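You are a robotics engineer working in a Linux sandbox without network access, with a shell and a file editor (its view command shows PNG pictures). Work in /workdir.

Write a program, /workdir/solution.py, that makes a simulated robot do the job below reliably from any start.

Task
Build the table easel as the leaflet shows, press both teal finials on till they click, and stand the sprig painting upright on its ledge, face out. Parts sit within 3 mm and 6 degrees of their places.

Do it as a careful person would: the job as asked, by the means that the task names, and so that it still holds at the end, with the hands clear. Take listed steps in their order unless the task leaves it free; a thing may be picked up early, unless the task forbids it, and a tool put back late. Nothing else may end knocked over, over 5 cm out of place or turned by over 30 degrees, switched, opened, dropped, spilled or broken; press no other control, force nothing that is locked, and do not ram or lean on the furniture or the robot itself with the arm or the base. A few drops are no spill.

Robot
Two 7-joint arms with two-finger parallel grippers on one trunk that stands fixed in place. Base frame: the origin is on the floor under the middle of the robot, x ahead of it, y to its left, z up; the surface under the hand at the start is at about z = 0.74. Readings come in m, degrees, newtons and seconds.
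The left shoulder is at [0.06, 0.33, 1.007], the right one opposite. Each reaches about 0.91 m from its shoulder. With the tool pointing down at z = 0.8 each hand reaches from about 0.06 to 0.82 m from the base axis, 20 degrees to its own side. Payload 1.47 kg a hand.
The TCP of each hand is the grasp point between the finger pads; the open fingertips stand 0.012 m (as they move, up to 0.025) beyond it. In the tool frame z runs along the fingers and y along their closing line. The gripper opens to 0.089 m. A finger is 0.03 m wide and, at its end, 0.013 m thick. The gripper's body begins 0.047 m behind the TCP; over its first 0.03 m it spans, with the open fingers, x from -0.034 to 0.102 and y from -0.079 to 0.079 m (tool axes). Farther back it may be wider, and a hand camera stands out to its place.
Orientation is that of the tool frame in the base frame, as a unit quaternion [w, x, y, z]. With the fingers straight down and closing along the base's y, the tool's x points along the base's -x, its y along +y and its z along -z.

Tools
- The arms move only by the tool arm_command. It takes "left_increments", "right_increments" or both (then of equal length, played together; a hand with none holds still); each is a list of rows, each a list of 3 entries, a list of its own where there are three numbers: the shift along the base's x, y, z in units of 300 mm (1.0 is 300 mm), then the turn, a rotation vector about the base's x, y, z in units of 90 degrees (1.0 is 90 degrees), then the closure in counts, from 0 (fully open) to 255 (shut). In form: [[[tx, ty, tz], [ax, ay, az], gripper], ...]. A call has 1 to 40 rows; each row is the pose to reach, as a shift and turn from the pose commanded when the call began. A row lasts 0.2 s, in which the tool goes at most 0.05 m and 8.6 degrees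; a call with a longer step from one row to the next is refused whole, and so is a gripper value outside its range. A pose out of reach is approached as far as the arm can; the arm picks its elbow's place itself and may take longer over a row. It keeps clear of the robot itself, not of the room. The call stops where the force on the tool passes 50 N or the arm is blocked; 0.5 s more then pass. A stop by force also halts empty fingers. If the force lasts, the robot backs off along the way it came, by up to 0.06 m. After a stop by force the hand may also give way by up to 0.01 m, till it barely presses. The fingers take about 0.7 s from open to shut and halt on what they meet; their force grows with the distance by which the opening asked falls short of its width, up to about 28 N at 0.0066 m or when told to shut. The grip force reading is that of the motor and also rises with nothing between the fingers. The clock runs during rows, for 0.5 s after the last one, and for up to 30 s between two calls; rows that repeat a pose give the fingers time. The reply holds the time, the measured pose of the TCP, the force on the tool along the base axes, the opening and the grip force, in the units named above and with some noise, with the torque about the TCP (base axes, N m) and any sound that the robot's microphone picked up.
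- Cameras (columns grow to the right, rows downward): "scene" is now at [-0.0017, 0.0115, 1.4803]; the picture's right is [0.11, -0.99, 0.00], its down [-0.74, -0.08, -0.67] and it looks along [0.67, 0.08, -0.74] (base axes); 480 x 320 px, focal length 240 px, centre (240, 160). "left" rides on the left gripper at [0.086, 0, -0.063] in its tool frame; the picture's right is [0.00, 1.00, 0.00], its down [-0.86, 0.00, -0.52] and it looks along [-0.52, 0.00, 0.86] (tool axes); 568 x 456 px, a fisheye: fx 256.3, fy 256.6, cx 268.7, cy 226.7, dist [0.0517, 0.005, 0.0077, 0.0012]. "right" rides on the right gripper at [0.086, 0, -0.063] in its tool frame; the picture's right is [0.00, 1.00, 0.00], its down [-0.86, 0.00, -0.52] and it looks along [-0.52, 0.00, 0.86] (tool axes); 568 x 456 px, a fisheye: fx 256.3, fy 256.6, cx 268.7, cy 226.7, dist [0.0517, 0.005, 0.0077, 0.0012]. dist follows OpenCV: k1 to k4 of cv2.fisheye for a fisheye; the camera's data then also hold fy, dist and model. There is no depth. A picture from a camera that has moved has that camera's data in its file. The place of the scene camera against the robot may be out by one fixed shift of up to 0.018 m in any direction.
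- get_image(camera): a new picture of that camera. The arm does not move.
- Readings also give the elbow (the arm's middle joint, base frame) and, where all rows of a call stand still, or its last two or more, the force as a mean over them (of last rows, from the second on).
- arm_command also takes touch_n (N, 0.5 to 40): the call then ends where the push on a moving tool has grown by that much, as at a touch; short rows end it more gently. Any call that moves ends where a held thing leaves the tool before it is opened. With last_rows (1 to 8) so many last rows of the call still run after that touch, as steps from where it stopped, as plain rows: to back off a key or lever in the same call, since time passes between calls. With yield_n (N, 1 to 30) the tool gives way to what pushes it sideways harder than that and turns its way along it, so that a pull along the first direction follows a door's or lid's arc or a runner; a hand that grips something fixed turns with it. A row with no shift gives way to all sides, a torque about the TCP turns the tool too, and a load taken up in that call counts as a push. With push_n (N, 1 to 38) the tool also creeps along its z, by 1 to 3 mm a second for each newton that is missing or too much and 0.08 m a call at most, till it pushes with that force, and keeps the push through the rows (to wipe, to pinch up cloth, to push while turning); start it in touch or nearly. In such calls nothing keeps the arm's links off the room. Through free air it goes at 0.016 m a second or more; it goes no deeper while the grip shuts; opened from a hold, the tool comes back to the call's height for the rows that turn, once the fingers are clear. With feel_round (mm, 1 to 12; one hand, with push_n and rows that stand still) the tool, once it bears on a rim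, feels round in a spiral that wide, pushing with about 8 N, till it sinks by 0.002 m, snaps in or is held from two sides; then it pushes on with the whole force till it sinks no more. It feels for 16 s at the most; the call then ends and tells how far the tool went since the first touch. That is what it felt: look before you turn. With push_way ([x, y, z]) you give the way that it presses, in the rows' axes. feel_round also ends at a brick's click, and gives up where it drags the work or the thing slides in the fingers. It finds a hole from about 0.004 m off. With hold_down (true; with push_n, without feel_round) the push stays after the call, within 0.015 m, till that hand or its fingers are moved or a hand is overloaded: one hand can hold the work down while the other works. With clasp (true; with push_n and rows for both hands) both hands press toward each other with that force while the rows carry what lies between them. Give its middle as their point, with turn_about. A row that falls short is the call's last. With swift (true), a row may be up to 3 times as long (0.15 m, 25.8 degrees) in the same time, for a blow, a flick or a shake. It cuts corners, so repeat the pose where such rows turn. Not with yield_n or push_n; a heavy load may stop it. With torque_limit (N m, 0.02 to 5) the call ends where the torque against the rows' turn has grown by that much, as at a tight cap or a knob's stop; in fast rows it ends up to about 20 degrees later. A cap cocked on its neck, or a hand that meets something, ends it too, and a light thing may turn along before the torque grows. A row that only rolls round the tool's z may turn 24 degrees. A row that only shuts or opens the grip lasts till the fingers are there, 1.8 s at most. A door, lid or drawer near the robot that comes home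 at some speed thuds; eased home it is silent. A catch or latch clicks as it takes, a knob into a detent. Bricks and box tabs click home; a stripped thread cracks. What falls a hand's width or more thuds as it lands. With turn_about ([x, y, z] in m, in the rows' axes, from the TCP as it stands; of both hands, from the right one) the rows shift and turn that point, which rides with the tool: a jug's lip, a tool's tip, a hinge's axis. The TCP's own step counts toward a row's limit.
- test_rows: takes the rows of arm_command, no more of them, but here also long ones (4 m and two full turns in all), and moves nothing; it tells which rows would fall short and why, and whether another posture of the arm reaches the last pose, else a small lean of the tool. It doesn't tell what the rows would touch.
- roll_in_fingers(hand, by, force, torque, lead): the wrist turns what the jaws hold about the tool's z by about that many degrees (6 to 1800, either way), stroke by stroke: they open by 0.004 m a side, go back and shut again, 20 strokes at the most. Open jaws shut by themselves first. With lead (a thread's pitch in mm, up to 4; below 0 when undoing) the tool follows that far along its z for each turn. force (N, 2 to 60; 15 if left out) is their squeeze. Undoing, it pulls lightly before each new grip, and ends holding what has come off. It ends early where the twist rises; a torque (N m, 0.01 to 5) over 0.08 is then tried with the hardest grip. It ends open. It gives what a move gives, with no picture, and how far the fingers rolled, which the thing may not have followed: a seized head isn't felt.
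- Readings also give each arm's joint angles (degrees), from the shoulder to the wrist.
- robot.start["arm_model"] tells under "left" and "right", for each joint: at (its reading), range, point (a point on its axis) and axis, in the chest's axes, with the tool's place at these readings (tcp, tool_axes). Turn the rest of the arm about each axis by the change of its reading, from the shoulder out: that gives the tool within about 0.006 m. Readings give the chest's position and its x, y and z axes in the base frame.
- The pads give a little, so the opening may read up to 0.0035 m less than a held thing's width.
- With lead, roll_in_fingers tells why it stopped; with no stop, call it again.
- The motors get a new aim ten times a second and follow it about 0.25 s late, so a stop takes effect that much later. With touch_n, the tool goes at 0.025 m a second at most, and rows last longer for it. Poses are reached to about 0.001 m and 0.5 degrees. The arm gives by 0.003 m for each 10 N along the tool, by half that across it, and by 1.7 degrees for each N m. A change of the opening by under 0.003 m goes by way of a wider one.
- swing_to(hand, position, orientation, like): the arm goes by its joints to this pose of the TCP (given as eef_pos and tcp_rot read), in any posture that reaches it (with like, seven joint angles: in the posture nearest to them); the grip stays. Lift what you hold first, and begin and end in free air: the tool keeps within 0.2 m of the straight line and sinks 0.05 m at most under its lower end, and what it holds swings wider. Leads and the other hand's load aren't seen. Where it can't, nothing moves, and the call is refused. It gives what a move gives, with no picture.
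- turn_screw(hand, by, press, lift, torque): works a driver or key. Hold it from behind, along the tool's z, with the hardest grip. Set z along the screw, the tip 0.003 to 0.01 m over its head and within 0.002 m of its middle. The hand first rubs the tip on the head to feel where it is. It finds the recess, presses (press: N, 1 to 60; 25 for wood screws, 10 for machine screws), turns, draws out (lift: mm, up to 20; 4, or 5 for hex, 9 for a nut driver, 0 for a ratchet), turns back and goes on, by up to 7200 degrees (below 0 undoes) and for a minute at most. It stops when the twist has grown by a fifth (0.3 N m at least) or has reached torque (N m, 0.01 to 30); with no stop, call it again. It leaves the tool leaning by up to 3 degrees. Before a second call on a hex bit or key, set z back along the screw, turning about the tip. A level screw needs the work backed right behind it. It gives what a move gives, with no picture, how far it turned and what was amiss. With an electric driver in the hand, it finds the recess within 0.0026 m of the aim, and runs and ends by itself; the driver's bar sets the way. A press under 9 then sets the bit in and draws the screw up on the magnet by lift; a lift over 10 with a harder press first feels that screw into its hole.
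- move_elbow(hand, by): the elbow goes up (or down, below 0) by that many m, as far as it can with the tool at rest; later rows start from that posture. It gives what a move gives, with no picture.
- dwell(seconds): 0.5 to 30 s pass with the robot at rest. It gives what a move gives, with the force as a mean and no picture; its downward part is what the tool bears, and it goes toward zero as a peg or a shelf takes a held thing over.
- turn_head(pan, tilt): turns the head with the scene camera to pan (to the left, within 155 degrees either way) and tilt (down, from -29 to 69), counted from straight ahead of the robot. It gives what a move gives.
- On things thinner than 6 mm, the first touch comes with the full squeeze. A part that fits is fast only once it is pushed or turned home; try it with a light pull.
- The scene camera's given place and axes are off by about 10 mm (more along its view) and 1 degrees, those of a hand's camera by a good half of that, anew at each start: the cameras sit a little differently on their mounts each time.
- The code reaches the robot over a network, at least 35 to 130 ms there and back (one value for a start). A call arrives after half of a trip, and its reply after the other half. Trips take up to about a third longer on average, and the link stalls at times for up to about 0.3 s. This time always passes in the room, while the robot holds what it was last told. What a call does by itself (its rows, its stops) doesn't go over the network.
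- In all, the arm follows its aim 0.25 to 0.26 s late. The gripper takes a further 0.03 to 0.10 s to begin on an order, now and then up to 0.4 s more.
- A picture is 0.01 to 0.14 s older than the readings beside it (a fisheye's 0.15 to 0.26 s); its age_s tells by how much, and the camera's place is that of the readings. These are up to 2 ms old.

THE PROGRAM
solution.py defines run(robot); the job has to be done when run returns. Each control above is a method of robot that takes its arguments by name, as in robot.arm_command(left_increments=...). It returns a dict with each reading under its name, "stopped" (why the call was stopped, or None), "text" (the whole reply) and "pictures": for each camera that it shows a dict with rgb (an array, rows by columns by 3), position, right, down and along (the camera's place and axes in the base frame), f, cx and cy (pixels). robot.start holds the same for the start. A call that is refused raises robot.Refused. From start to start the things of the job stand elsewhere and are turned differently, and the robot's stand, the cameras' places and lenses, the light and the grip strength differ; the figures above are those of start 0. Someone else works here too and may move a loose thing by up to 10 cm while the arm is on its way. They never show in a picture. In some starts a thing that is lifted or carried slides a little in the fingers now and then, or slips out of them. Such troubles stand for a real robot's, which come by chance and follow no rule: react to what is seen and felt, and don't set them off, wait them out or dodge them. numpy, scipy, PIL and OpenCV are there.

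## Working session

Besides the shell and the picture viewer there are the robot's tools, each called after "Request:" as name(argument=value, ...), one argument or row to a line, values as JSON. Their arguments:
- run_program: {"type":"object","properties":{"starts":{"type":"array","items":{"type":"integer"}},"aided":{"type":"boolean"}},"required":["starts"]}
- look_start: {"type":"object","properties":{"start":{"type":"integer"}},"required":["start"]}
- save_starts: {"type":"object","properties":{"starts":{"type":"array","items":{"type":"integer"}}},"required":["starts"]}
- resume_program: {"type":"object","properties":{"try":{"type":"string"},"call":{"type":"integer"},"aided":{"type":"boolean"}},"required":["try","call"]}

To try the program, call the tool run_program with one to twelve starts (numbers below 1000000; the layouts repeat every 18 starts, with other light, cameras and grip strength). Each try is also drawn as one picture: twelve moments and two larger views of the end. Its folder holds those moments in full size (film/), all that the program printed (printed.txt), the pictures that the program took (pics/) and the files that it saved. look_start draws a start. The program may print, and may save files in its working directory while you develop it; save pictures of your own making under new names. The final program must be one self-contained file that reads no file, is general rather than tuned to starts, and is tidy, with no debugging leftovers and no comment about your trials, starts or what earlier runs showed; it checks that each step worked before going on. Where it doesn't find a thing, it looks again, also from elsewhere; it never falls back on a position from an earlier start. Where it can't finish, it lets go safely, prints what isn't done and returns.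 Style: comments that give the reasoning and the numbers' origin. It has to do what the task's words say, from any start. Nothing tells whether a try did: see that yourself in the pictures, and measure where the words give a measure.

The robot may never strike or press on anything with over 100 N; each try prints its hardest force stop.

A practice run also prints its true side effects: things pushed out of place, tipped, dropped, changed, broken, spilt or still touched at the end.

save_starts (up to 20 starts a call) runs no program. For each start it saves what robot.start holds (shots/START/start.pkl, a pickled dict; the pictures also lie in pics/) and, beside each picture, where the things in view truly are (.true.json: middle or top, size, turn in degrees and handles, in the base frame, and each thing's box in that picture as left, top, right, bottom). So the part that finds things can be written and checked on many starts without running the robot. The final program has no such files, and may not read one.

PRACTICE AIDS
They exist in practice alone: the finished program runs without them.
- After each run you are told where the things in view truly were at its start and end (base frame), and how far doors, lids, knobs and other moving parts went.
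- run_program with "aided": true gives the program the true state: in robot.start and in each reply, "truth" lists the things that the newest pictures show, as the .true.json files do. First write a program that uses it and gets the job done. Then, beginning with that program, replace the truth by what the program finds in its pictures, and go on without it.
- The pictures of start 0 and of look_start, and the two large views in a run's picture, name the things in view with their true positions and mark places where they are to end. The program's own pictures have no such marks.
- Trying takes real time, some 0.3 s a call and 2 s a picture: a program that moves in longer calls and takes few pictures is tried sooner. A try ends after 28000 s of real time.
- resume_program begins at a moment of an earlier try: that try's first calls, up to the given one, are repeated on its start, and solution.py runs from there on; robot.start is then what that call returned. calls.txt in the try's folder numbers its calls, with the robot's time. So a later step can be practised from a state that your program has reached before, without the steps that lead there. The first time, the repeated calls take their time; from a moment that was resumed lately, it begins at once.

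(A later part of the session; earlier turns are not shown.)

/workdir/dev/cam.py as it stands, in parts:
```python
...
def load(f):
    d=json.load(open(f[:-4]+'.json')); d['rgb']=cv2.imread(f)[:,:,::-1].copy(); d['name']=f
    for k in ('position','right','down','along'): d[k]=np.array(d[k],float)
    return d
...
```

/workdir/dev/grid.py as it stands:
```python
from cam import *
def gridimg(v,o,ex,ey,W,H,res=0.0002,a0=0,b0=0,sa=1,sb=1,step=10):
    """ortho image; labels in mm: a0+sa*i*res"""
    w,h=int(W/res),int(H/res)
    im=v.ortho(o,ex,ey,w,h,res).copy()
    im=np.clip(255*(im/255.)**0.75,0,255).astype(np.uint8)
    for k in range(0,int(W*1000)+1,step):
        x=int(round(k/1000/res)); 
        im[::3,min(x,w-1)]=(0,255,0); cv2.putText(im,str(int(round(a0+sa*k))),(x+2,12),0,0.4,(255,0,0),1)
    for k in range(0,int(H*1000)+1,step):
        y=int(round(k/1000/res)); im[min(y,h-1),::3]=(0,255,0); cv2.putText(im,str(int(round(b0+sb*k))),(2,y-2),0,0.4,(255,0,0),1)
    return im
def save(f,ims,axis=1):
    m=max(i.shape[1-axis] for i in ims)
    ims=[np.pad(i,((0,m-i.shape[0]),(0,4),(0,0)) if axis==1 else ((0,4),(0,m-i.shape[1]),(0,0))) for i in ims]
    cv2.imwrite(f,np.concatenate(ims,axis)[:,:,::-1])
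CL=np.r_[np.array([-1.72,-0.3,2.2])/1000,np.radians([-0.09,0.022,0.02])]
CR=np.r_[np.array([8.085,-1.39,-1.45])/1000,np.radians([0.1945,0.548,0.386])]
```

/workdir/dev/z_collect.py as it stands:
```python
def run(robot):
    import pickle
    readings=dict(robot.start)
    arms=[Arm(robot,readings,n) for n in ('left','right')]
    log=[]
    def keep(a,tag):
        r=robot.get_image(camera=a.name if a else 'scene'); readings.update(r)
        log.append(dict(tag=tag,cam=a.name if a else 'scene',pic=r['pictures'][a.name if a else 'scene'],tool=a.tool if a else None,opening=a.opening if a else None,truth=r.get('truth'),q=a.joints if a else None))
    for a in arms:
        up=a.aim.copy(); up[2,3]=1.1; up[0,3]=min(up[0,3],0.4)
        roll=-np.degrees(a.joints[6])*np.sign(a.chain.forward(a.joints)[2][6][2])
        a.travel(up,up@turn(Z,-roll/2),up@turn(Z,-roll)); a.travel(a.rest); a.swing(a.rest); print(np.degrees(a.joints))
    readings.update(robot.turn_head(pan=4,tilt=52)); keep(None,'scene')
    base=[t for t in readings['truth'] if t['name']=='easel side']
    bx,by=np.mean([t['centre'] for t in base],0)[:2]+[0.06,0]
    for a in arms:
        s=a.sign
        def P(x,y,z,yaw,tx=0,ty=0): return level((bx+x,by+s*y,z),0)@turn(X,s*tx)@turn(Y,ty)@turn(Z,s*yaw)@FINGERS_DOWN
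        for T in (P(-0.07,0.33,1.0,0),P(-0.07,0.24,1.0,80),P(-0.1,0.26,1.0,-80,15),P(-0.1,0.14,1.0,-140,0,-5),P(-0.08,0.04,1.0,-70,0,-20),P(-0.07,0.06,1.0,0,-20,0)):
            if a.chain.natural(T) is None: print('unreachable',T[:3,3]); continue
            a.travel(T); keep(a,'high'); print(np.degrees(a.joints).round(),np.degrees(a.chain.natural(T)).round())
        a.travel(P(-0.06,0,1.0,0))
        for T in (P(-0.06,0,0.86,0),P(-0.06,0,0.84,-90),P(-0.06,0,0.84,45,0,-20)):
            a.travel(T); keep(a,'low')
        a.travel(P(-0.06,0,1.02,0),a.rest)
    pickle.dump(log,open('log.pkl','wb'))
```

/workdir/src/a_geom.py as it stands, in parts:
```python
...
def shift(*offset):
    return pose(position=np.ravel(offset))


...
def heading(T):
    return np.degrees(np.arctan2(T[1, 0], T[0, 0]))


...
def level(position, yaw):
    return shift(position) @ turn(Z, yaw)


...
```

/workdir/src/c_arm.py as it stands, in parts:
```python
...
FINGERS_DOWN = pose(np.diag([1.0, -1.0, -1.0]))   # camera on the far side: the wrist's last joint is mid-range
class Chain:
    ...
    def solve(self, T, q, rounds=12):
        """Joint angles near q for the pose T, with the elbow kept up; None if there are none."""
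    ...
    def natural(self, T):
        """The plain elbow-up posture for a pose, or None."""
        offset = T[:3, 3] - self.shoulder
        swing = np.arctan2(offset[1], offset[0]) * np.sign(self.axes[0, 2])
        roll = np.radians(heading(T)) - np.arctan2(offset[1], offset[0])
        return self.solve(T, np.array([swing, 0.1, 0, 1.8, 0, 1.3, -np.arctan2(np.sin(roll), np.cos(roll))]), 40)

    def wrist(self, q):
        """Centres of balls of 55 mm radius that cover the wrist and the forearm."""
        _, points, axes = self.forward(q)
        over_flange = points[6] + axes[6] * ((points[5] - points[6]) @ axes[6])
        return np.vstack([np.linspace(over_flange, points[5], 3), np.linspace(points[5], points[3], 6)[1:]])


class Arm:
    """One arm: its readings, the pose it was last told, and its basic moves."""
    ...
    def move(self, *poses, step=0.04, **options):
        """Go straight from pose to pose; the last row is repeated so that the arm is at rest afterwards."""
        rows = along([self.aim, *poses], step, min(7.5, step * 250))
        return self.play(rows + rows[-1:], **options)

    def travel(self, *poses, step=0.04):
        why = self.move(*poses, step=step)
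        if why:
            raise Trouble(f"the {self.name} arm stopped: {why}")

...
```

View /workdir/start0/pics/000_scene.png

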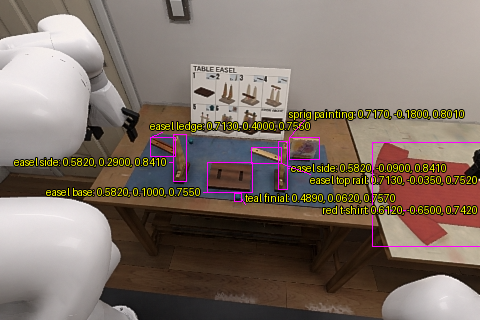

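```bash
cd /workdir; cat dev/t2.py; python3 - <<'E'
import pickle, numpy as np
np.set_printoptions(precision=3,suppress=True,linewidth=160)
s=pickle.load(open('shots/0/start.pkl','rb'))
print(s.keys())
for n in ('left','right'):
    m=s['arm_model'][n]
    for k,v in m.items(): print(n,k,np.array(v))
for i in range(18):
    s=pickle.load(open(f'shots/{i}/start.pkl','rb'))
    print(i,s['left_eef_pos'],s['left_tcp_rot'],s['left_joint angles'],s['right_eef_pos'],s['right_joint angles'],s['head pan, tilt'])
E
```

```text
from grid import *
ims=[]
# finial seen from the side (run 5 pic 6? use low views)
for f,c,o,ex in (('runs/006_start8/pics/024_left.png',CL,[0.318-0.001,0.104-0.02-0.001,0.77],[0,1,0]),):
    pass
v=View(load('runs/004_start8/pics/040_right.png'),CR)
ims.append(gridimg(v,[0.561,-0.18+0.06,0.86],[0,-1,0],[0,0,-1],0.12,0.125,0.0003,60,860,-1,-1))
v=View(load('runs/005_start8/pics/016_left.png'),CL)
ims.append(gridimg(v,[0.567-0.04,-0.18+0.03,0.86],[1,0,0],[0,0,-1],0.08,0.125,0.0003,-40,860,1,-1))
v=View(load('runs/006_start8/pics/005_left.png'),CL)
ims.append(gridimg(v,[0.432+0.06,0.29+0.04,0.762],[0,-1,0],[-1,0,0],0.08,0.125,0.0003,40,60,-1,-1))
v=View(load('runs/003_start8/pics/011_left.png'),CL)
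save('pics/a.png',ims)
a=cv2.imread('pics/a.png')[:,:,::-1]
ims=[]
for f,box in (('runs/013_start10/pics/170_right.png',(440,340,520,420)),('runs/010_start8/pics/167_right.png',(470,260,540,330)),('runs/013_start10/pics/120_left.png',(230,230,320,320)),('runs/003_start8/pics/011_left.png',(175,50,315,150))):
    im=cv2.imread(f)[:,:,::-1][box[1]:box[3],box[0]:box[2]][::-1,::-1]; s=360/im.shape[0]
    ims.append((255*(cv2.resize(im,None,fx=s,fy=s,interpolation=cv2.INTER_CUBIC)/255.)**0.7).astype(np.uint8))
save('pics/b.png',ims); b=cv2.imread('pics/b.png')[:,:,::-1]
save('pics/a.png',[a,b],0)
dict_keys(['stopped', 'text', 'clock', 'left_eef_pos', 'left_tcp_rot', 'left_ft_force', 'left_wrist_torque', 'left_width', 'left_grasp_force', 'left_joint angles', 'left_elbow', 'right_eef_pos', 'right_tcp_rot', 'right_ft_force', 'right_wrist_torque', 'right_width', 'right_grasp_force', 'right_joint angles', 'right_elbow', 'chest position', 'chest axes', 'head pan, tilt', 'pictures', 'arm_model'])
left at [-77.85 -29.51  55.76 116.99  24.36  81.45 150.26]
left range [[-175.  175.]
 [-116.  118.]
 [-175.  175.]
 [  -3.  181.]
 [-175.  175.]
 [ -95.  178.]
 [-175.  175.]]
left point [[0.06  0.33  0.   ]
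 [0.06  0.33  0.   ]
 [0.03  0.189 0.255]
 [0.077 0.205 0.27 ]
 [0.397 0.35  0.289]
 [0.397 0.35  0.289]
 [0.463 0.388 0.192]]
left axis [[ 0.     0.    -1.   ]
 [-0.978  0.211  0.   ]
 [ 0.104  0.482 -0.87 ]
 [-0.399  0.822  0.407]
 [-0.859 -0.49   0.148]
 [-0.495  0.869 -0.001]
 [-0.001  0.     1.   ]]
left slides [False False False False False False False]
left tcp [0.463 0.388 0.042]
left tool_axes [[-1.     0.001 -0.001]
 [ 0.001  1.    -0.   ]
 [ 0.001 -0.    -1.   ]]
right at [-49.38 -16.    16.16 118.08   4.51  77.36 145.19]
right range [[-175.  175.]
 [-116.  118.]
 [-175.  175.]
 [  -3.  181.]
 [-175.  175.]
 [ -95.  178.]
 [-175.  175.]]
right point [[ 0.06  -0.33   0.   ]
 [ 0.06  -0.33   0.   ]
 [ 0.007 -0.269  0.282]
 [ 0.05  -0.296  0.295]
 [ 0.342 -0.491  0.296]
 [ 0.342 -0.491  0.296]
 [ 0.404 -0.535  0.199]]
right axis [[ 0.     0.     1.   ]
 [ 0.759  0.651  0.   ]
 [-0.179  0.209  0.961]
 [ 0.555  0.828 -0.077]
 [ 0.801 -0.557 -0.219]
 [ 0.571  0.821  0.   ]
 [ 0.     0.    -1.   ]]
right slides [False False False False False False False]
right tcp [ 0.404 -0.535  0.049]
right tool_axes [[-1. -0.  0.]
 [-0.  1.  0.]
 [ 0.  0. -1.]]
0 [0.4628, 0.3881, 1.049] [0.001, 0.0, 1.0, 0.0] [-77.8, -29.5, 55.8, 117.0, 24.4, 81.4, 150.3] [0.4042, -0.5349, 1.0561] [-49.4, -16.0, 16.2, 118.1, 4.5, 77.4, 145.2] [6.5, 48.0]
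1 [0.4441, 0.2967, 1.0297] [0.0, -0.001, 1.0, 0.0] [71.4, -34.0, -52.5, 123.5, -26.8, 80.0, -150.8] [0.4367, -0.1529, 0.9869] [83.5, -18.9, -52.7, 124.8, -16.1, 67.7, -141.4] [2.0, 50.4]
2 [0.367, 0.2822, 1.0752] [0.0, 0.0, 1.0, 0.0] [79.5, -53.9, -42.2, 126.1, -33.2, 97.9, -133.7] [0.4489, -0.1122, 0.9918] [29.7, -5.4, -0.4, 118.8, 0.0, 66.6, -150.7] [10.1, 52.0]
3 [0.4435, 0.1325, 1.0376] [0.0, 0.0, 1.0, 0.0] [50.2, -9.9, -21.1, 115.2, -3.7, 74.1, -149.6] [0.3307, -0.6252, 1.096] [-56.0, -15.0, 7.3, 111.2, 1.9, 83.7, 130.8] [2.4, 49.3]
4 [0.3866, 0.0616, 1.0564] [0.001, 0.0, 1.0, -0.001] [36.9, -11.1, 2.3, 114.1, 0.5, 76.9, -141.0] [0.3893, -0.25, 1.0728] [74.0, -41.2, -41.6, 123.8, -26.0, 89.4, -139.5] [-3.7, 56.4]
5 [0.3556, 0.6003, 1.0838] [0.0, 0.0, 1.0, 0.0] [-52.2, -15.3, 8.3, 113.4, 2.2, 81.7, 135.5] [0.3507, -0.6057, 1.0242] [-36.3, -15.1, -6.4, 123.1, -1.8, 72.0, 138.0] [-4.5, 55.7]
6 [0.3521, 0.1714, 1.0947] [0.0, 0.0, 1.0, 0.0] [62.4, -31.7, -24.4, 122.0, -12.5, 87.4, -138.1] [0.446, -0.1237, 1.0526] [45.2, -8.5, -15.8, 111.7, -2.4, 76.5, -149.9] [7.9, 53.5]
7 [0.253, 0.681, 1.0138] [0.0, 0.0, 1.0, 0.0] [-19.9, -18.8, -36.4, 124.3, -11.6, 71.4, 128.9] [0.4989, -0.0286, 1.0639] [19.1, 11.2, 17.6, 87.9, -3.5, 81.4, -143.1] [12.9, 51.9]
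8 [0.4441, 0.3015, 1.0242] [0.0, 0.0, 1.0, 0.0] [53.8, -25.3, -41.6, 125.3, -17.1, 74.9, -160.4] [0.3818, -0.0868, 1.0582] [45.2, -14.9, -7.1, 117.3, -1.9, 77.5, -141.2] [3.1, 56.2]
9 [0.4122, 0.2104, 1.0411] [0.0, 0.0, 1.0, 0.0] [37.9, -21.8, -16.1, 125.4, -6.1, 75.7, -155.6] [0.4536, -0.664, 1.0333] [-12.7, 8.3, -29.9, 97.3, 4.3, 75.6, 136.6] [2.6, 54.7]
10 [0.4309, 0.1689, 1.0673] [0.0, 0.0, 1.0, 0.0] [39.5, -15.0, -13.9, 115.6, -3.6, 79.0, -153.2] [0.4475, -0.6713, 1.0095] [-38.2, 7.6, -3.4, 100.8, 0.5, 71.6, 138.2] [-3.1, 50.4]
11 [0.456, 0.3681, 1.0239] [0.0, 0.0, 1.0, 0.0] [-59.0, -23.5, 45.6, 123.0, 17.2, 74.6, 159.4] [0.3816, -0.0874, 1.0707] [45.7, -14.9, -7.5, 115.3, -2.0, 79.5, -141.2] [13.6, 53.6]
12 [0.4813, 0.2926, 0.9919] [0.0, -0.001, 1.0, 0.0] [-89.8, 39.4, 111.4, 120.8, -37.1, 78.6, -144.4] [0.3799, -0.0955, 1.0752] [45.4, -16.1, -7.8, 115.6, -2.2, 80.4, -141.8] [6.5, 54.9]
13 [0.495, 0.4116, 1.0823] [0.0, 0.0, 1.0, 0.0] [-79.5, -16.0, 59.9, 105.3, 13.9, 83.0, 157.8] [0.4603, -0.048, 0.995] [29.0, 2.8, 6.3, 109.0, -0.3, 68.2, -144.6] [12.6, 51.9]
14 [0.4494, 0.6686, 1.0313] [0.0, 0.0, 1.0, 0.0] [-28.0, 7.5, -13.9, 97.6, 1.9, 75.2, 137.7] [0.3437, -0.6129, 1.093] [-41.7, -15.0, -2.8, 111.8, -0.7, 83.2, 135.7] [-9.8, 51.3]
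15 [0.479, 0.4362, 1.0181] [0.0, 0.0, 1.0, 0.0] [-83.8, -20.4, 61.1, 117.3, 18.6, 73.7, 150.4] [0.3878, -0.0542, 1.0962] [35.9, -9.6, 3.7, 106.0, 0.6, 83.5, -140.4] [7.8, 52.4]
16 [0.4308, 0.1693, 1.0489] [0.0, 0.0, 1.0, 0.0] [39.7, -15.1, -14.3, 118.6, -3.8, 76.1, -153.2] [0.4553, -0.6622, 1.0301] [-12.5, 8.3, -29.8, 97.7, 4.3, 75.1, 136.8] [6.4, 51.1]
17 [0.4125, 0.2753, 1.0287] [0.0, 0.0, 1.0, 0.0] [70.0, -38.5, -46.7, 128.3, -27.3, 81.4, -145.2] [0.4598, -0.0534, 1.0121] [31.0, 1.7, 3.7, 107.5, -0.1, 70.8, -145.2] [11.4, 50.1]
```

```bash
cd /workdir; python3 - <<'E'
s=open('src/c_arm.py').read()
old=s[s.index('        offset = T[:3, 3] - self.shoulder'):s.index('    def wrist')]
new='''        x, y, _ = T[:3, 3] - self.shoulder
        bearing, mirror = np.arctan2(y, x), np.sign(self.axes[0, 2])   # the left arm's odd joints count backwards
        roll = (bearing - np.radians(heading(T)) + np.pi) % (2 * np.pi) - np.pi
        return self.solve(T, np.array([bearing * mirror, 0.1, 0, 1.8, 0, 1.3, roll * mirror]), 40)

'''
s=s.replace(old,new)
open('src/c_arm.py','w').write(s)
E
cat src/a_geom.py src/b_view.py src/c_arm.py dev/z_collect.py > solution.py
python3 - <<'E'
import pickle,numpy as np,time
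np.set_printoptions(precision=1,suppress=True)
from solution import *
class R: pass
r=R(); r.start=pickle.load(open('shots/0/start.pkl','rb'))
rd=dict(r.start)
for n in ('left','right'):
    a=Arm(r,rd,n)
    for yaw in (0,90,-90,140,-140):
        t=time.time(); q=a.chain.natural(level((0.5,0.1*a.sign,0.9),yaw)@FINGERS_DOWN)
        print(n,yaw,None if q is None else np.degrees(q),round(time.time()-t,4))
    print(np.degrees(a.chain.natural(a.rest)))
E
```

```text
left 0 [ 27.6   9.3  -0.  117.3   0.   53.5  27.6] 0.0052
left 90 [ 27.6   9.3  -0.  117.3   0.   53.5 117.6] 0.0018
left -90 [ 27.6   9.3  -0.  117.3   0.   53.5 -62.4] 0.0027
left 140 None 0.0268
left -140 [  27.6    9.3   -0.   117.2    0.    53.5 -112.4] 0.0017
[-35.1 -28.3  -0.  121.7   0.   86.5  -5.1]
right 0 [ 27.6   9.3   0.  117.3  -0.   53.5  27.6] 0.0015
right 90 [ 27.6   9.3   0.  117.3  -0.   53.5 -62.4] 0.0016
right -90 [ 27.6   9.3   0.  117.3  -0.   53.5 117.6] 0.002
right 140 [  27.6    9.3    0.   117.3   -0.    53.5 -112.4] 0.0017
right -140 None 0.025
[-35.1 -28.2   0.  121.7   0.   86.5  -5.1]
```

Request:
run_program(
  starts=[0,1,7,12],
  aided=true,
)

```text
start 0: the program crashed; ended at 86 s after 48 calls; force stops 0; side effects: none; picture: runs/015_start0/film.png
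truly, at the start (base frame, m): easel side middle [0.582, 0.29, 0.841], turned -90.0 degrees; easel side middle [0.582, -0.09, 0.841], turned -90.0 degrees; easel ledge middle [0.713, 0.4, 0.756], turned 65.0 degrees; easel top rail middle [0.713, -0.035, 0.752], turned 69.0 degrees; sprig painting middle [0.717, -0.18, 0.801], turned -90.0 degrees; teal finial middle [0.758, 0.296, 0.757], turned -90.0 degrees; teal finial middle [0.489, 0.062, 0.757], turned -92.0 degrees; red t-shirt middle [0.612, -0.65, 0.742]; easel base middle [0.582, 0.1, 0.755], turned -90.0 degrees
truly, at the end (base frame, m): easel side middle [0.582, 0.29, 0.841], turned -90.0 degrees; easel side middle [0.582, -0.09, 0.841], turned -90.0 degrees; easel ledge middle [0.713, 0.4, 0.756], turned 65.0 degrees; easel top rail middle [0.713, -0.035, 0.752], turned 69.0 degrees; sprig painting middle [0.717, -0.18, 0.801], turned -90.0 degrees; teal finial middle [0.758, 0.296, 0.757], turned -90.0 degrees; teal finial middle [0.489, 0.062, 0.757], turned -92.0 degrees; easel base middle [0.582, 0.1, 0.755], turned -90.0 degrees; blue project board middle [0.642, 0.1, 0.754], turned -90.0 degrees; table easel leaflet middle [0.912, 0.1, 0.873], turned -90.0 degrees
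[-37.  -28.3   1.4 121.6   0.7  86.6  -6. ]
[-35.1 -28.4   0.  121.9   0.   86.3  -5. ]
[-24.   9.  14. 101.  -2.  70.  -9.] [-11.   9.  -0. 101.   0.  70. -11.]
[-12.   7.  12. 103.  -2.  70.  80.] [ -1.   7.  -0. 103.   0.  70.  79.]
[-16.   2.  19. 110. -17.  70. -70.] [  1.   2.   2. 110. -16.  70. -71.]
[ -10.   -1.   21.  114.   -1.   62. -129.] [  11.   -1.    0.  114.   -1.   62. -129.]
[ -5.  -1.  28. 119. -10.  44. -40.] [ 22.  -1.   1. 119. -11.  44. -40.]
[-15.  10.  28. 103.  17.  64.   5.] [ 12.   9.  -1. 103.  22.  66.   2.]
[-13.  10.  26. 101.  -5.  70.  14.] [ 11.   9.   0. 101.   0.  70.  11.]
[  1.  15.  22.  94.  -6.  72. 104.] [ 20.  14.   0.  94.   0.  72. 100.]
[-13.  16.  44.  96. -24.  81. -44.] [ 24.  12.   2.  97. -14.  78. -51.]
[-16.  22.  57.  95. -23.  70. -94.] [  32.   14.    0.   96.   -3.   67. -107.]
[ 10.  25.  40.  89. -35.  61. -10.] [ 42.  20.  -1.  91. -16.  55. -21.]
[ 0. 27. 39. 86. -0. 61. 34.] [30. 23. -0. 86. 19. 63. 23.]
Traceback (most recent call last):
  File "solution.py", line 555, in run
    a.travel(P(-0.06,0,1.02,0),a.rest)
    ~~~~~~~~^^^^^^^^^^^^^^^^^^^^^^^^^^
  File "solution.py", line 495, in travel
    raise Trouble(f"the {self.name} arm stopped: {why}")
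<run_path>.Trouble: the right arm stopped: out of reach

start 1: the program ran to its end; ended at 95 s after 48 calls; force stops 0; side effects: none; picture: runs/015_start1/film.png
truly, at the start (base frame, m): easel side middle [0.531, 0.29, 0.841], turned -90.0 degrees; easel side middle [0.532, -0.09, 0.841], turned -90.0 degrees; easel ledge middle [0.68, 0.302, 0.756], turned 34.0 degrees; easel top rail middle [0.7, 0.168, 0.752], turned -94.0 degrees; sprig painting middle [0.667, -0.18, 0.801], turned -90.0 degrees; teal finial middle [0.471, 0.228, 0.757], turned 158.0 degrees; teal finial middle [0.724, -0.005, 0.757], turned -130.0 degrees; easel base middle [0.532, 0.1, 0.755], turned -90.0 degrees; blue project board middle [0.592, 0.1, 0.754], turned -90.0 degrees
truly, at the end (base frame, m): easel side middle [0.531, 0.29, 0.841], turned -90.0 degrees; easel side middle [0.532, -0.09, 0.841], turned -90.0 degrees; easel ledge middle [0.68, 0.302, 0.756], turned 34.0 degrees; easel top rail middle [0.7, 0.168, 0.752], turned -94.0 degrees; sprig painting middle [0.667, -0.18, 0.801], turned -90.0 degrees; teal finial middle [0.471, 0.228, 0.757], turned 158.0 degrees; teal finial middle [0.724, -0.005, 0.757], turned -130.0 degrees; red t-shirt middle [0.562, -0.65, 0.742]
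[-34.8 -28.3  -0.2 121.7  -0.2  86.6  -4.9]
[-3.490e+01 -2.810e+01 -2.000e-01  1.215e+02 -1.000e-01  8.670e+01
 -5.100e+00]
[-22.  -1.  10. 113.   0.  68. -12.] [-12.  -1.   0. 112.  -0.  68. -12.]
[-18.  -3.  16. 115.   1.  68.  78.] [ -1.  -3.   0. 114.  -0.  68.  79.]
[-11.  -8.  14. 121. -14.  68. -72.] [  1.  -8.   2. 121. -16.  69. -71.]
[  -4.  -11.   15.  124.    2.   62. -130.] [  12.  -10.    0.  124.   -1.   62. -127.]
[ -7. -11.  32. 128.  -3.  43. -44.] [ 24. -10.   2. 128. -12.  44. -37.]
[-14.  -0.  26. 114.  22.  64.   2.] [ 14.  -0.  -2. 115.  22.  63.   3.]
[-15.  -1.  27. 112.   0.  68.  12.] [ 12.  -1.  -0. 112.   0.  68.  12.]
[ -6.   5.  30. 106.  -2.  69. 104.] [ 22.   4.  -0. 106.   0.  69. 102.]
[-14.   4.  44. 107. -16.  78. -46.] [ 26.   3.   2. 108. -14.  77. -48.]
[-12.   8.  49. 107. -10.  64. -99.] [  35.    5.    0.  106.   -3.   64. -104.]
[  9.  17.  42.  99. -32.  58.  -7.] [ 45.  13.  -0. 101. -18.  54. -16.]
[ 0. 17. 38. 98.  7. 56. 32.] [33. 14. -0. 98. 20. 58. 24.]

start 7: the program ran to its end; ended at 93 s after 48 calls; force stops 0; side effects: none; picture: runs/015_start7/film.png
truly, at the start (base frame, m): easel side middle [0.532, 0.34, 0.841], turned -90.0 degrees; easel side middle [0.532, -0.04, 0.841], turned -90.0 degrees; easel ledge middle [0.569, 0.517, 0.756], turned -164.0 degrees; easel top rail middle [0.5, 0.011, 0.752], turned 178.0 degrees; sprig painting middle [0.667, -0.13, 0.801], turned -90.0 degrees; teal finial middle [0.669, 0.239, 0.757], turned -104.0 degrees; teal finial middle [0.393, 0.011, 0.751], turned 122.0 degrees; easel base middle [0.532, 0.15, 0.755], turned -90.0 degrees; blue project board middle [0.592, 0.15, 0.754], turned -90.0 degrees
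truly, at the end (base frame, m): easel side middle [0.532, 0.34, 0.841], turned -90.0 degrees; easel side middle [0.532, -0.04, 0.841], turned -90.0 degrees; easel ledge middle [0.569, 0.517, 0.756], turned -164.0 degrees; easel top rail middle [0.5, 0.011, 0.752], turned 178.0 degrees; sprig painting middle [0.667, -0.13, 0.801], turned -90.0 degrees; teal finial middle [0.669, 0.239, 0.757], turned -104.0 degrees; teal finial middle [0.393, 0.011, 0.751], turned 122.0 degrees; red t-shirt middle [0.562, -0.6, 0.742]
[-3.520e+01 -2.820e+01  1.000e-01  1.218e+02  1.000e-01  8.650e+01
 -5.300e+00]
[-34.4 -28.2  -0.5 121.7  -0.3  86.5  -4.9]
[-25.   2.   7. 109.  -0.  69. -18.] [-18.   2.   0. 109.  -0.  69. -18.]
[-19.  -2.  11. 113.   0.  68.  72.] [ -7.  -2.   0. 114.  -0.  68.  73.]
[-13.  -8.   9. 121. -15.  66. -78.] [ -6.  -8.   2. 121. -16.  66. -77.]
[  -5.  -12.   10.  126.    2.   61. -136.] [   5.  -12.    0.  125.   -1.   62. -134.]
[ -9. -15.  27. 132.   1.  42. -53.] [ 18. -13.   1. 132.  -9.  43. -45.]
[-16.  -2.  21. 116.  23.  66.  -4.] [  8.  -2.  -2. 116.  22.  66.  -3.]
[-14.   2.  32. 110.  -1.  69.  19.] [ 18.   2.   0. 109.   0.  69.  18.]
[ -2.  10.  32. 101.  -6.  71. 111.] [ 27.   9.  -0. 101.   0.  70. 107.]
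[-15.  13.  54. 101. -23.  82. -36.] [ 31.   8.   2. 101. -13.  79. -44.]
[-15.  22.  65.  98. -26.  71. -85.] [ 39.  11.   0.  99.  -4.  66. -99.]
[ 14.  26.  44.  89. -38.  64.  -2.] [ 49.  20.  -0.  90. -18.  58. -13.]
[ 2. 25. 44. 91. -3. 57. 42.] [37. 20.  0. 90. 19. 59. 29.]

start 12: the program ran to its end; ended at 94 s after 48 calls; force stops 0; side effects: none; picture: runs/015_start12/film.png
truly, at the start (base frame, m): easel side middle [0.481, 0.24, 0.841], turned -90.0 degrees; easel side middle [0.482, -0.14, 0.841], turned -90.0 degrees; easel ledge middle [0.671, 0.363, 0.756], turned 90.0 degrees; easel top rail middle [0.618, -0.012, 0.752], turned 75.0 degrees; sprig painting middle [0.617, -0.23, 0.801], turned -90.0 degrees; teal finial middle [0.54, 0.363, 0.757], turned 145.0 degrees; teal finial middle [0.37, -0.277, 0.751], turned -127.0 degrees; easel base middle [0.482, 0.05, 0.755], turned -90.0 degrees; blue project board middle [0.542, 0.05, 0.754], turned -90.0 degrees; table easel leaflet middle [0.812, 0.05, 0.873], turned -90.0 degrees
truly, at the end (base frame, m): easel side middle [0.481, 0.24, 0.841], turned -90.0 degrees; easel side middle [0.482, -0.14, 0.841], turned -90.0 degrees; easel ledge middle [0.671, 0.363, 0.756], turned 90.0 degrees; easel top rail middle [0.618, -0.012, 0.752], turned 75.0 degrees; sprig painting middle [0.617, -0.23, 0.801], turned -90.0 degrees; teal finial middle [0.54, 0.363, 0.757], turned 145.0 degrees; teal finial middle [0.37, -0.277, 0.751], turned -127.0 degrees; red t-shirt middle [0.512, -0.7, 0.742]
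[-3.560e+01 -2.830e+01  4.000e-01  1.218e+02  1.000e-01  8.660e+01
 -5.200e+00]
[-35.  -28.5   0.  121.9  -0.2  86.4  -5.2]
[-22. -12.  14. 124.   3.  68. -10.] [ -7. -12.   0. 124.   0.  68.  -7.]
[-24. -14.  27. 124.   6.  68.  80.] [  6. -12.   0. 124.   0.  68.  86.]
[-10. -17.  19. 129. -10.  70. -68.] [  8. -16.   3. 129. -15.  71. -64.]
[   7.  -18.   13.  130.    3.   62. -122.] [  21.  -17.    0.  130.   -2.   62. -118.]
[ -4. -16.  37. 131.  -2.  45. -36.] [ 33. -13.   2. 131. -15.  47. -26.]
[-11.  -8.  30. 122.  27.  61.   6.] [ 23.  -7.  -2. 123.  22.  59.  10.]
[-17. -13.  22. 124.   5.  68.   2.] [  7. -12.  -0. 124.  -0.  68.   7.]
[-24. -10.  40. 120.   7.  68.  93.] [ 19.  -8.  -0. 120.  -0.  68.  99.]
[ -8. -12.  31. 122.  -8.  74. -56.] [ 23. -10.   2. 122. -14.  75. -51.]
[   4.   -9.   28.  121.    2.   63. -109.] [  33.   -8.    0.  121.   -3.   63. -105.]
[  4.  -1.  41. 117. -18.  50. -15.] [ 44.  -0.   1. 117. -18.  51. -15.]
[ -2.   2.  34. 114.  20.  56.  22.] [ 33.   1.  -1. 114.  21.  56.  21.]
```

```bash
cd /workdir; ls runs
```

```text
002_start8
003_start8
004_start8
005_start8
006_start8
007_start8
008_start8
009_start8
010_start8
011_start8
012_start10
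013_start10
014_start10
015_start0
015_start1
015_start12
015_start7
```

```bash
cd /workdir; tail -5 runs/015_start0/calls.txt | cut -c1-900; ls runs/015_start0 runs/015_start0/pics | head -30; python3 -c "
import pickle;l=pickle.load(open('runs/015_start1/log.pkl','rb'));print(len(l),l[1]['pic'].keys(),l[1]['pic']['age_s'])"
```

```text
44 79.1 s arm_command
45 79.2 s get_image
46 83.8 s arm_command
47 83.9 s get_image
48 86.1 s arm_command
runs/015_start0:
calls.txt
film
film.png
pics
printed.txt
solution.py

runs/015_start0/pics:
000_left.json
000_left.png
000_right.json
000_right.png
000_scene.json
000_scene.png
010_scene.json
010_scene.png
012_left.json
012_left.png
015_left.json
015_left.png
018_left.json
018_left.png
020_left.json
020_left.png
023_left.json
023_left.png
025_left.json
025_left.png
029_left.json
19 dict_keys(['position', 'right', 'down', 'along', 'f', 'cx', 'cy', 'fy', 'dist', 'model', 'age_s', 'rgb']) 0.254
```

View /workdir/runs/015_start0/film.png

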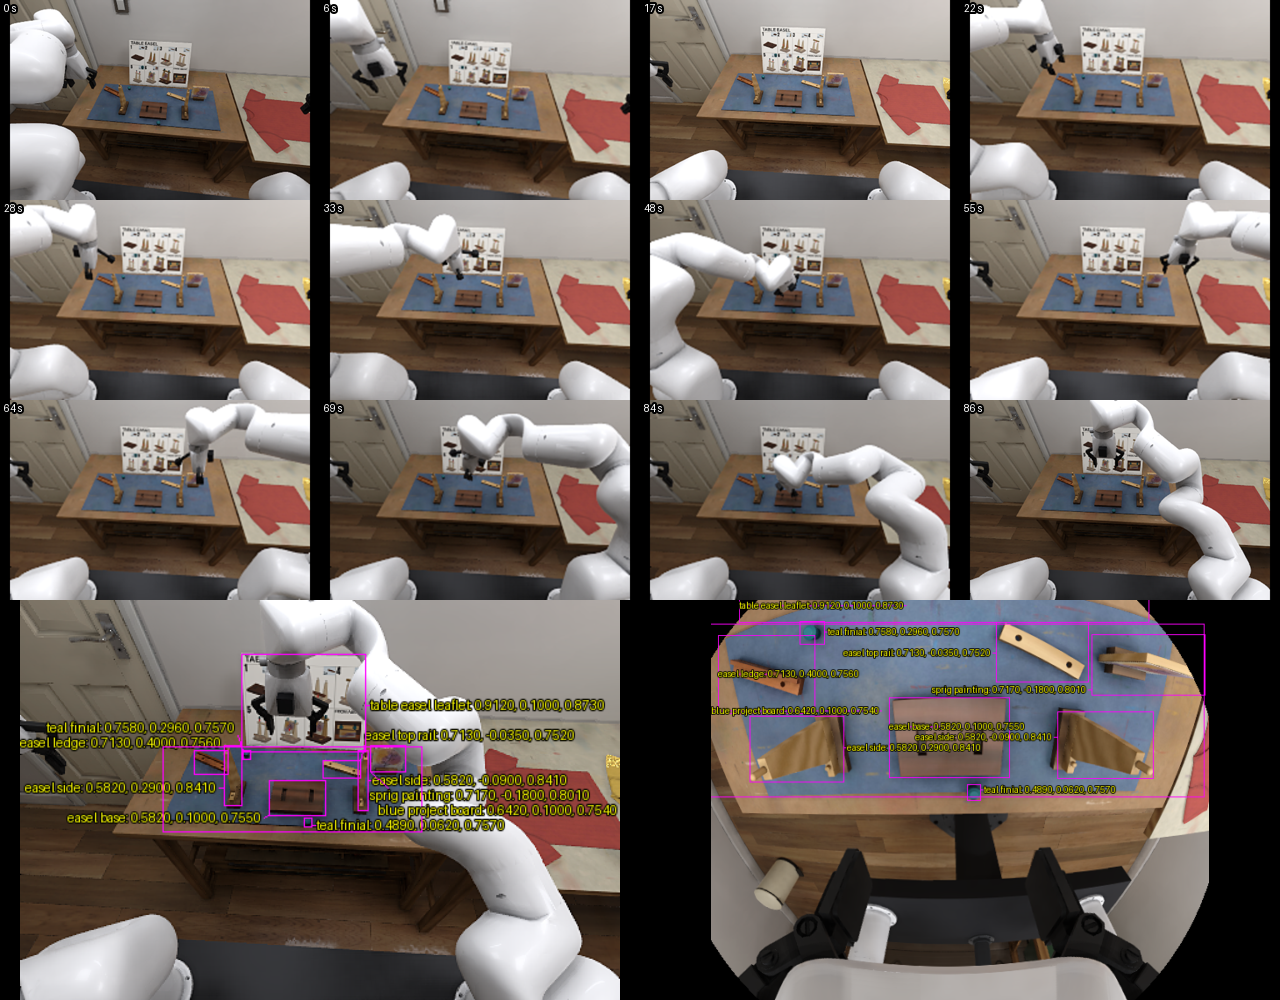

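```bash
cd /workdir; python3 - <<'E'
s=open('dev/z_collect.py').read()
s=s.replace("        a.travel(P(-0.06,0,1.02,0),a.rest)\n","""        for k in range(3):
            try:
                a.travel(P(-0.06,0,1.02,0),a.rest); break
            except Trouble: print(readings['text'][:1500]); a.travel(shift(-0.03,0,0)@a.aim)
""").replace("; print(np.degrees(a.joints).round(),np.degrees(a.chain.natural(T)).round())","").replace("; print(np.degrees(a.joints))","")
s=s.replace("a.travel(T); keep(a,'high')","a.move(T) and print(readings['text'][:900]); keep(a,'high')")
open('dev/z_collect.py','w').write(s)
E
cat src/a_geom.py src/b_view.py src/c_arm.py dev/z_collect.py > solution.py
```

```text
(no output)
```

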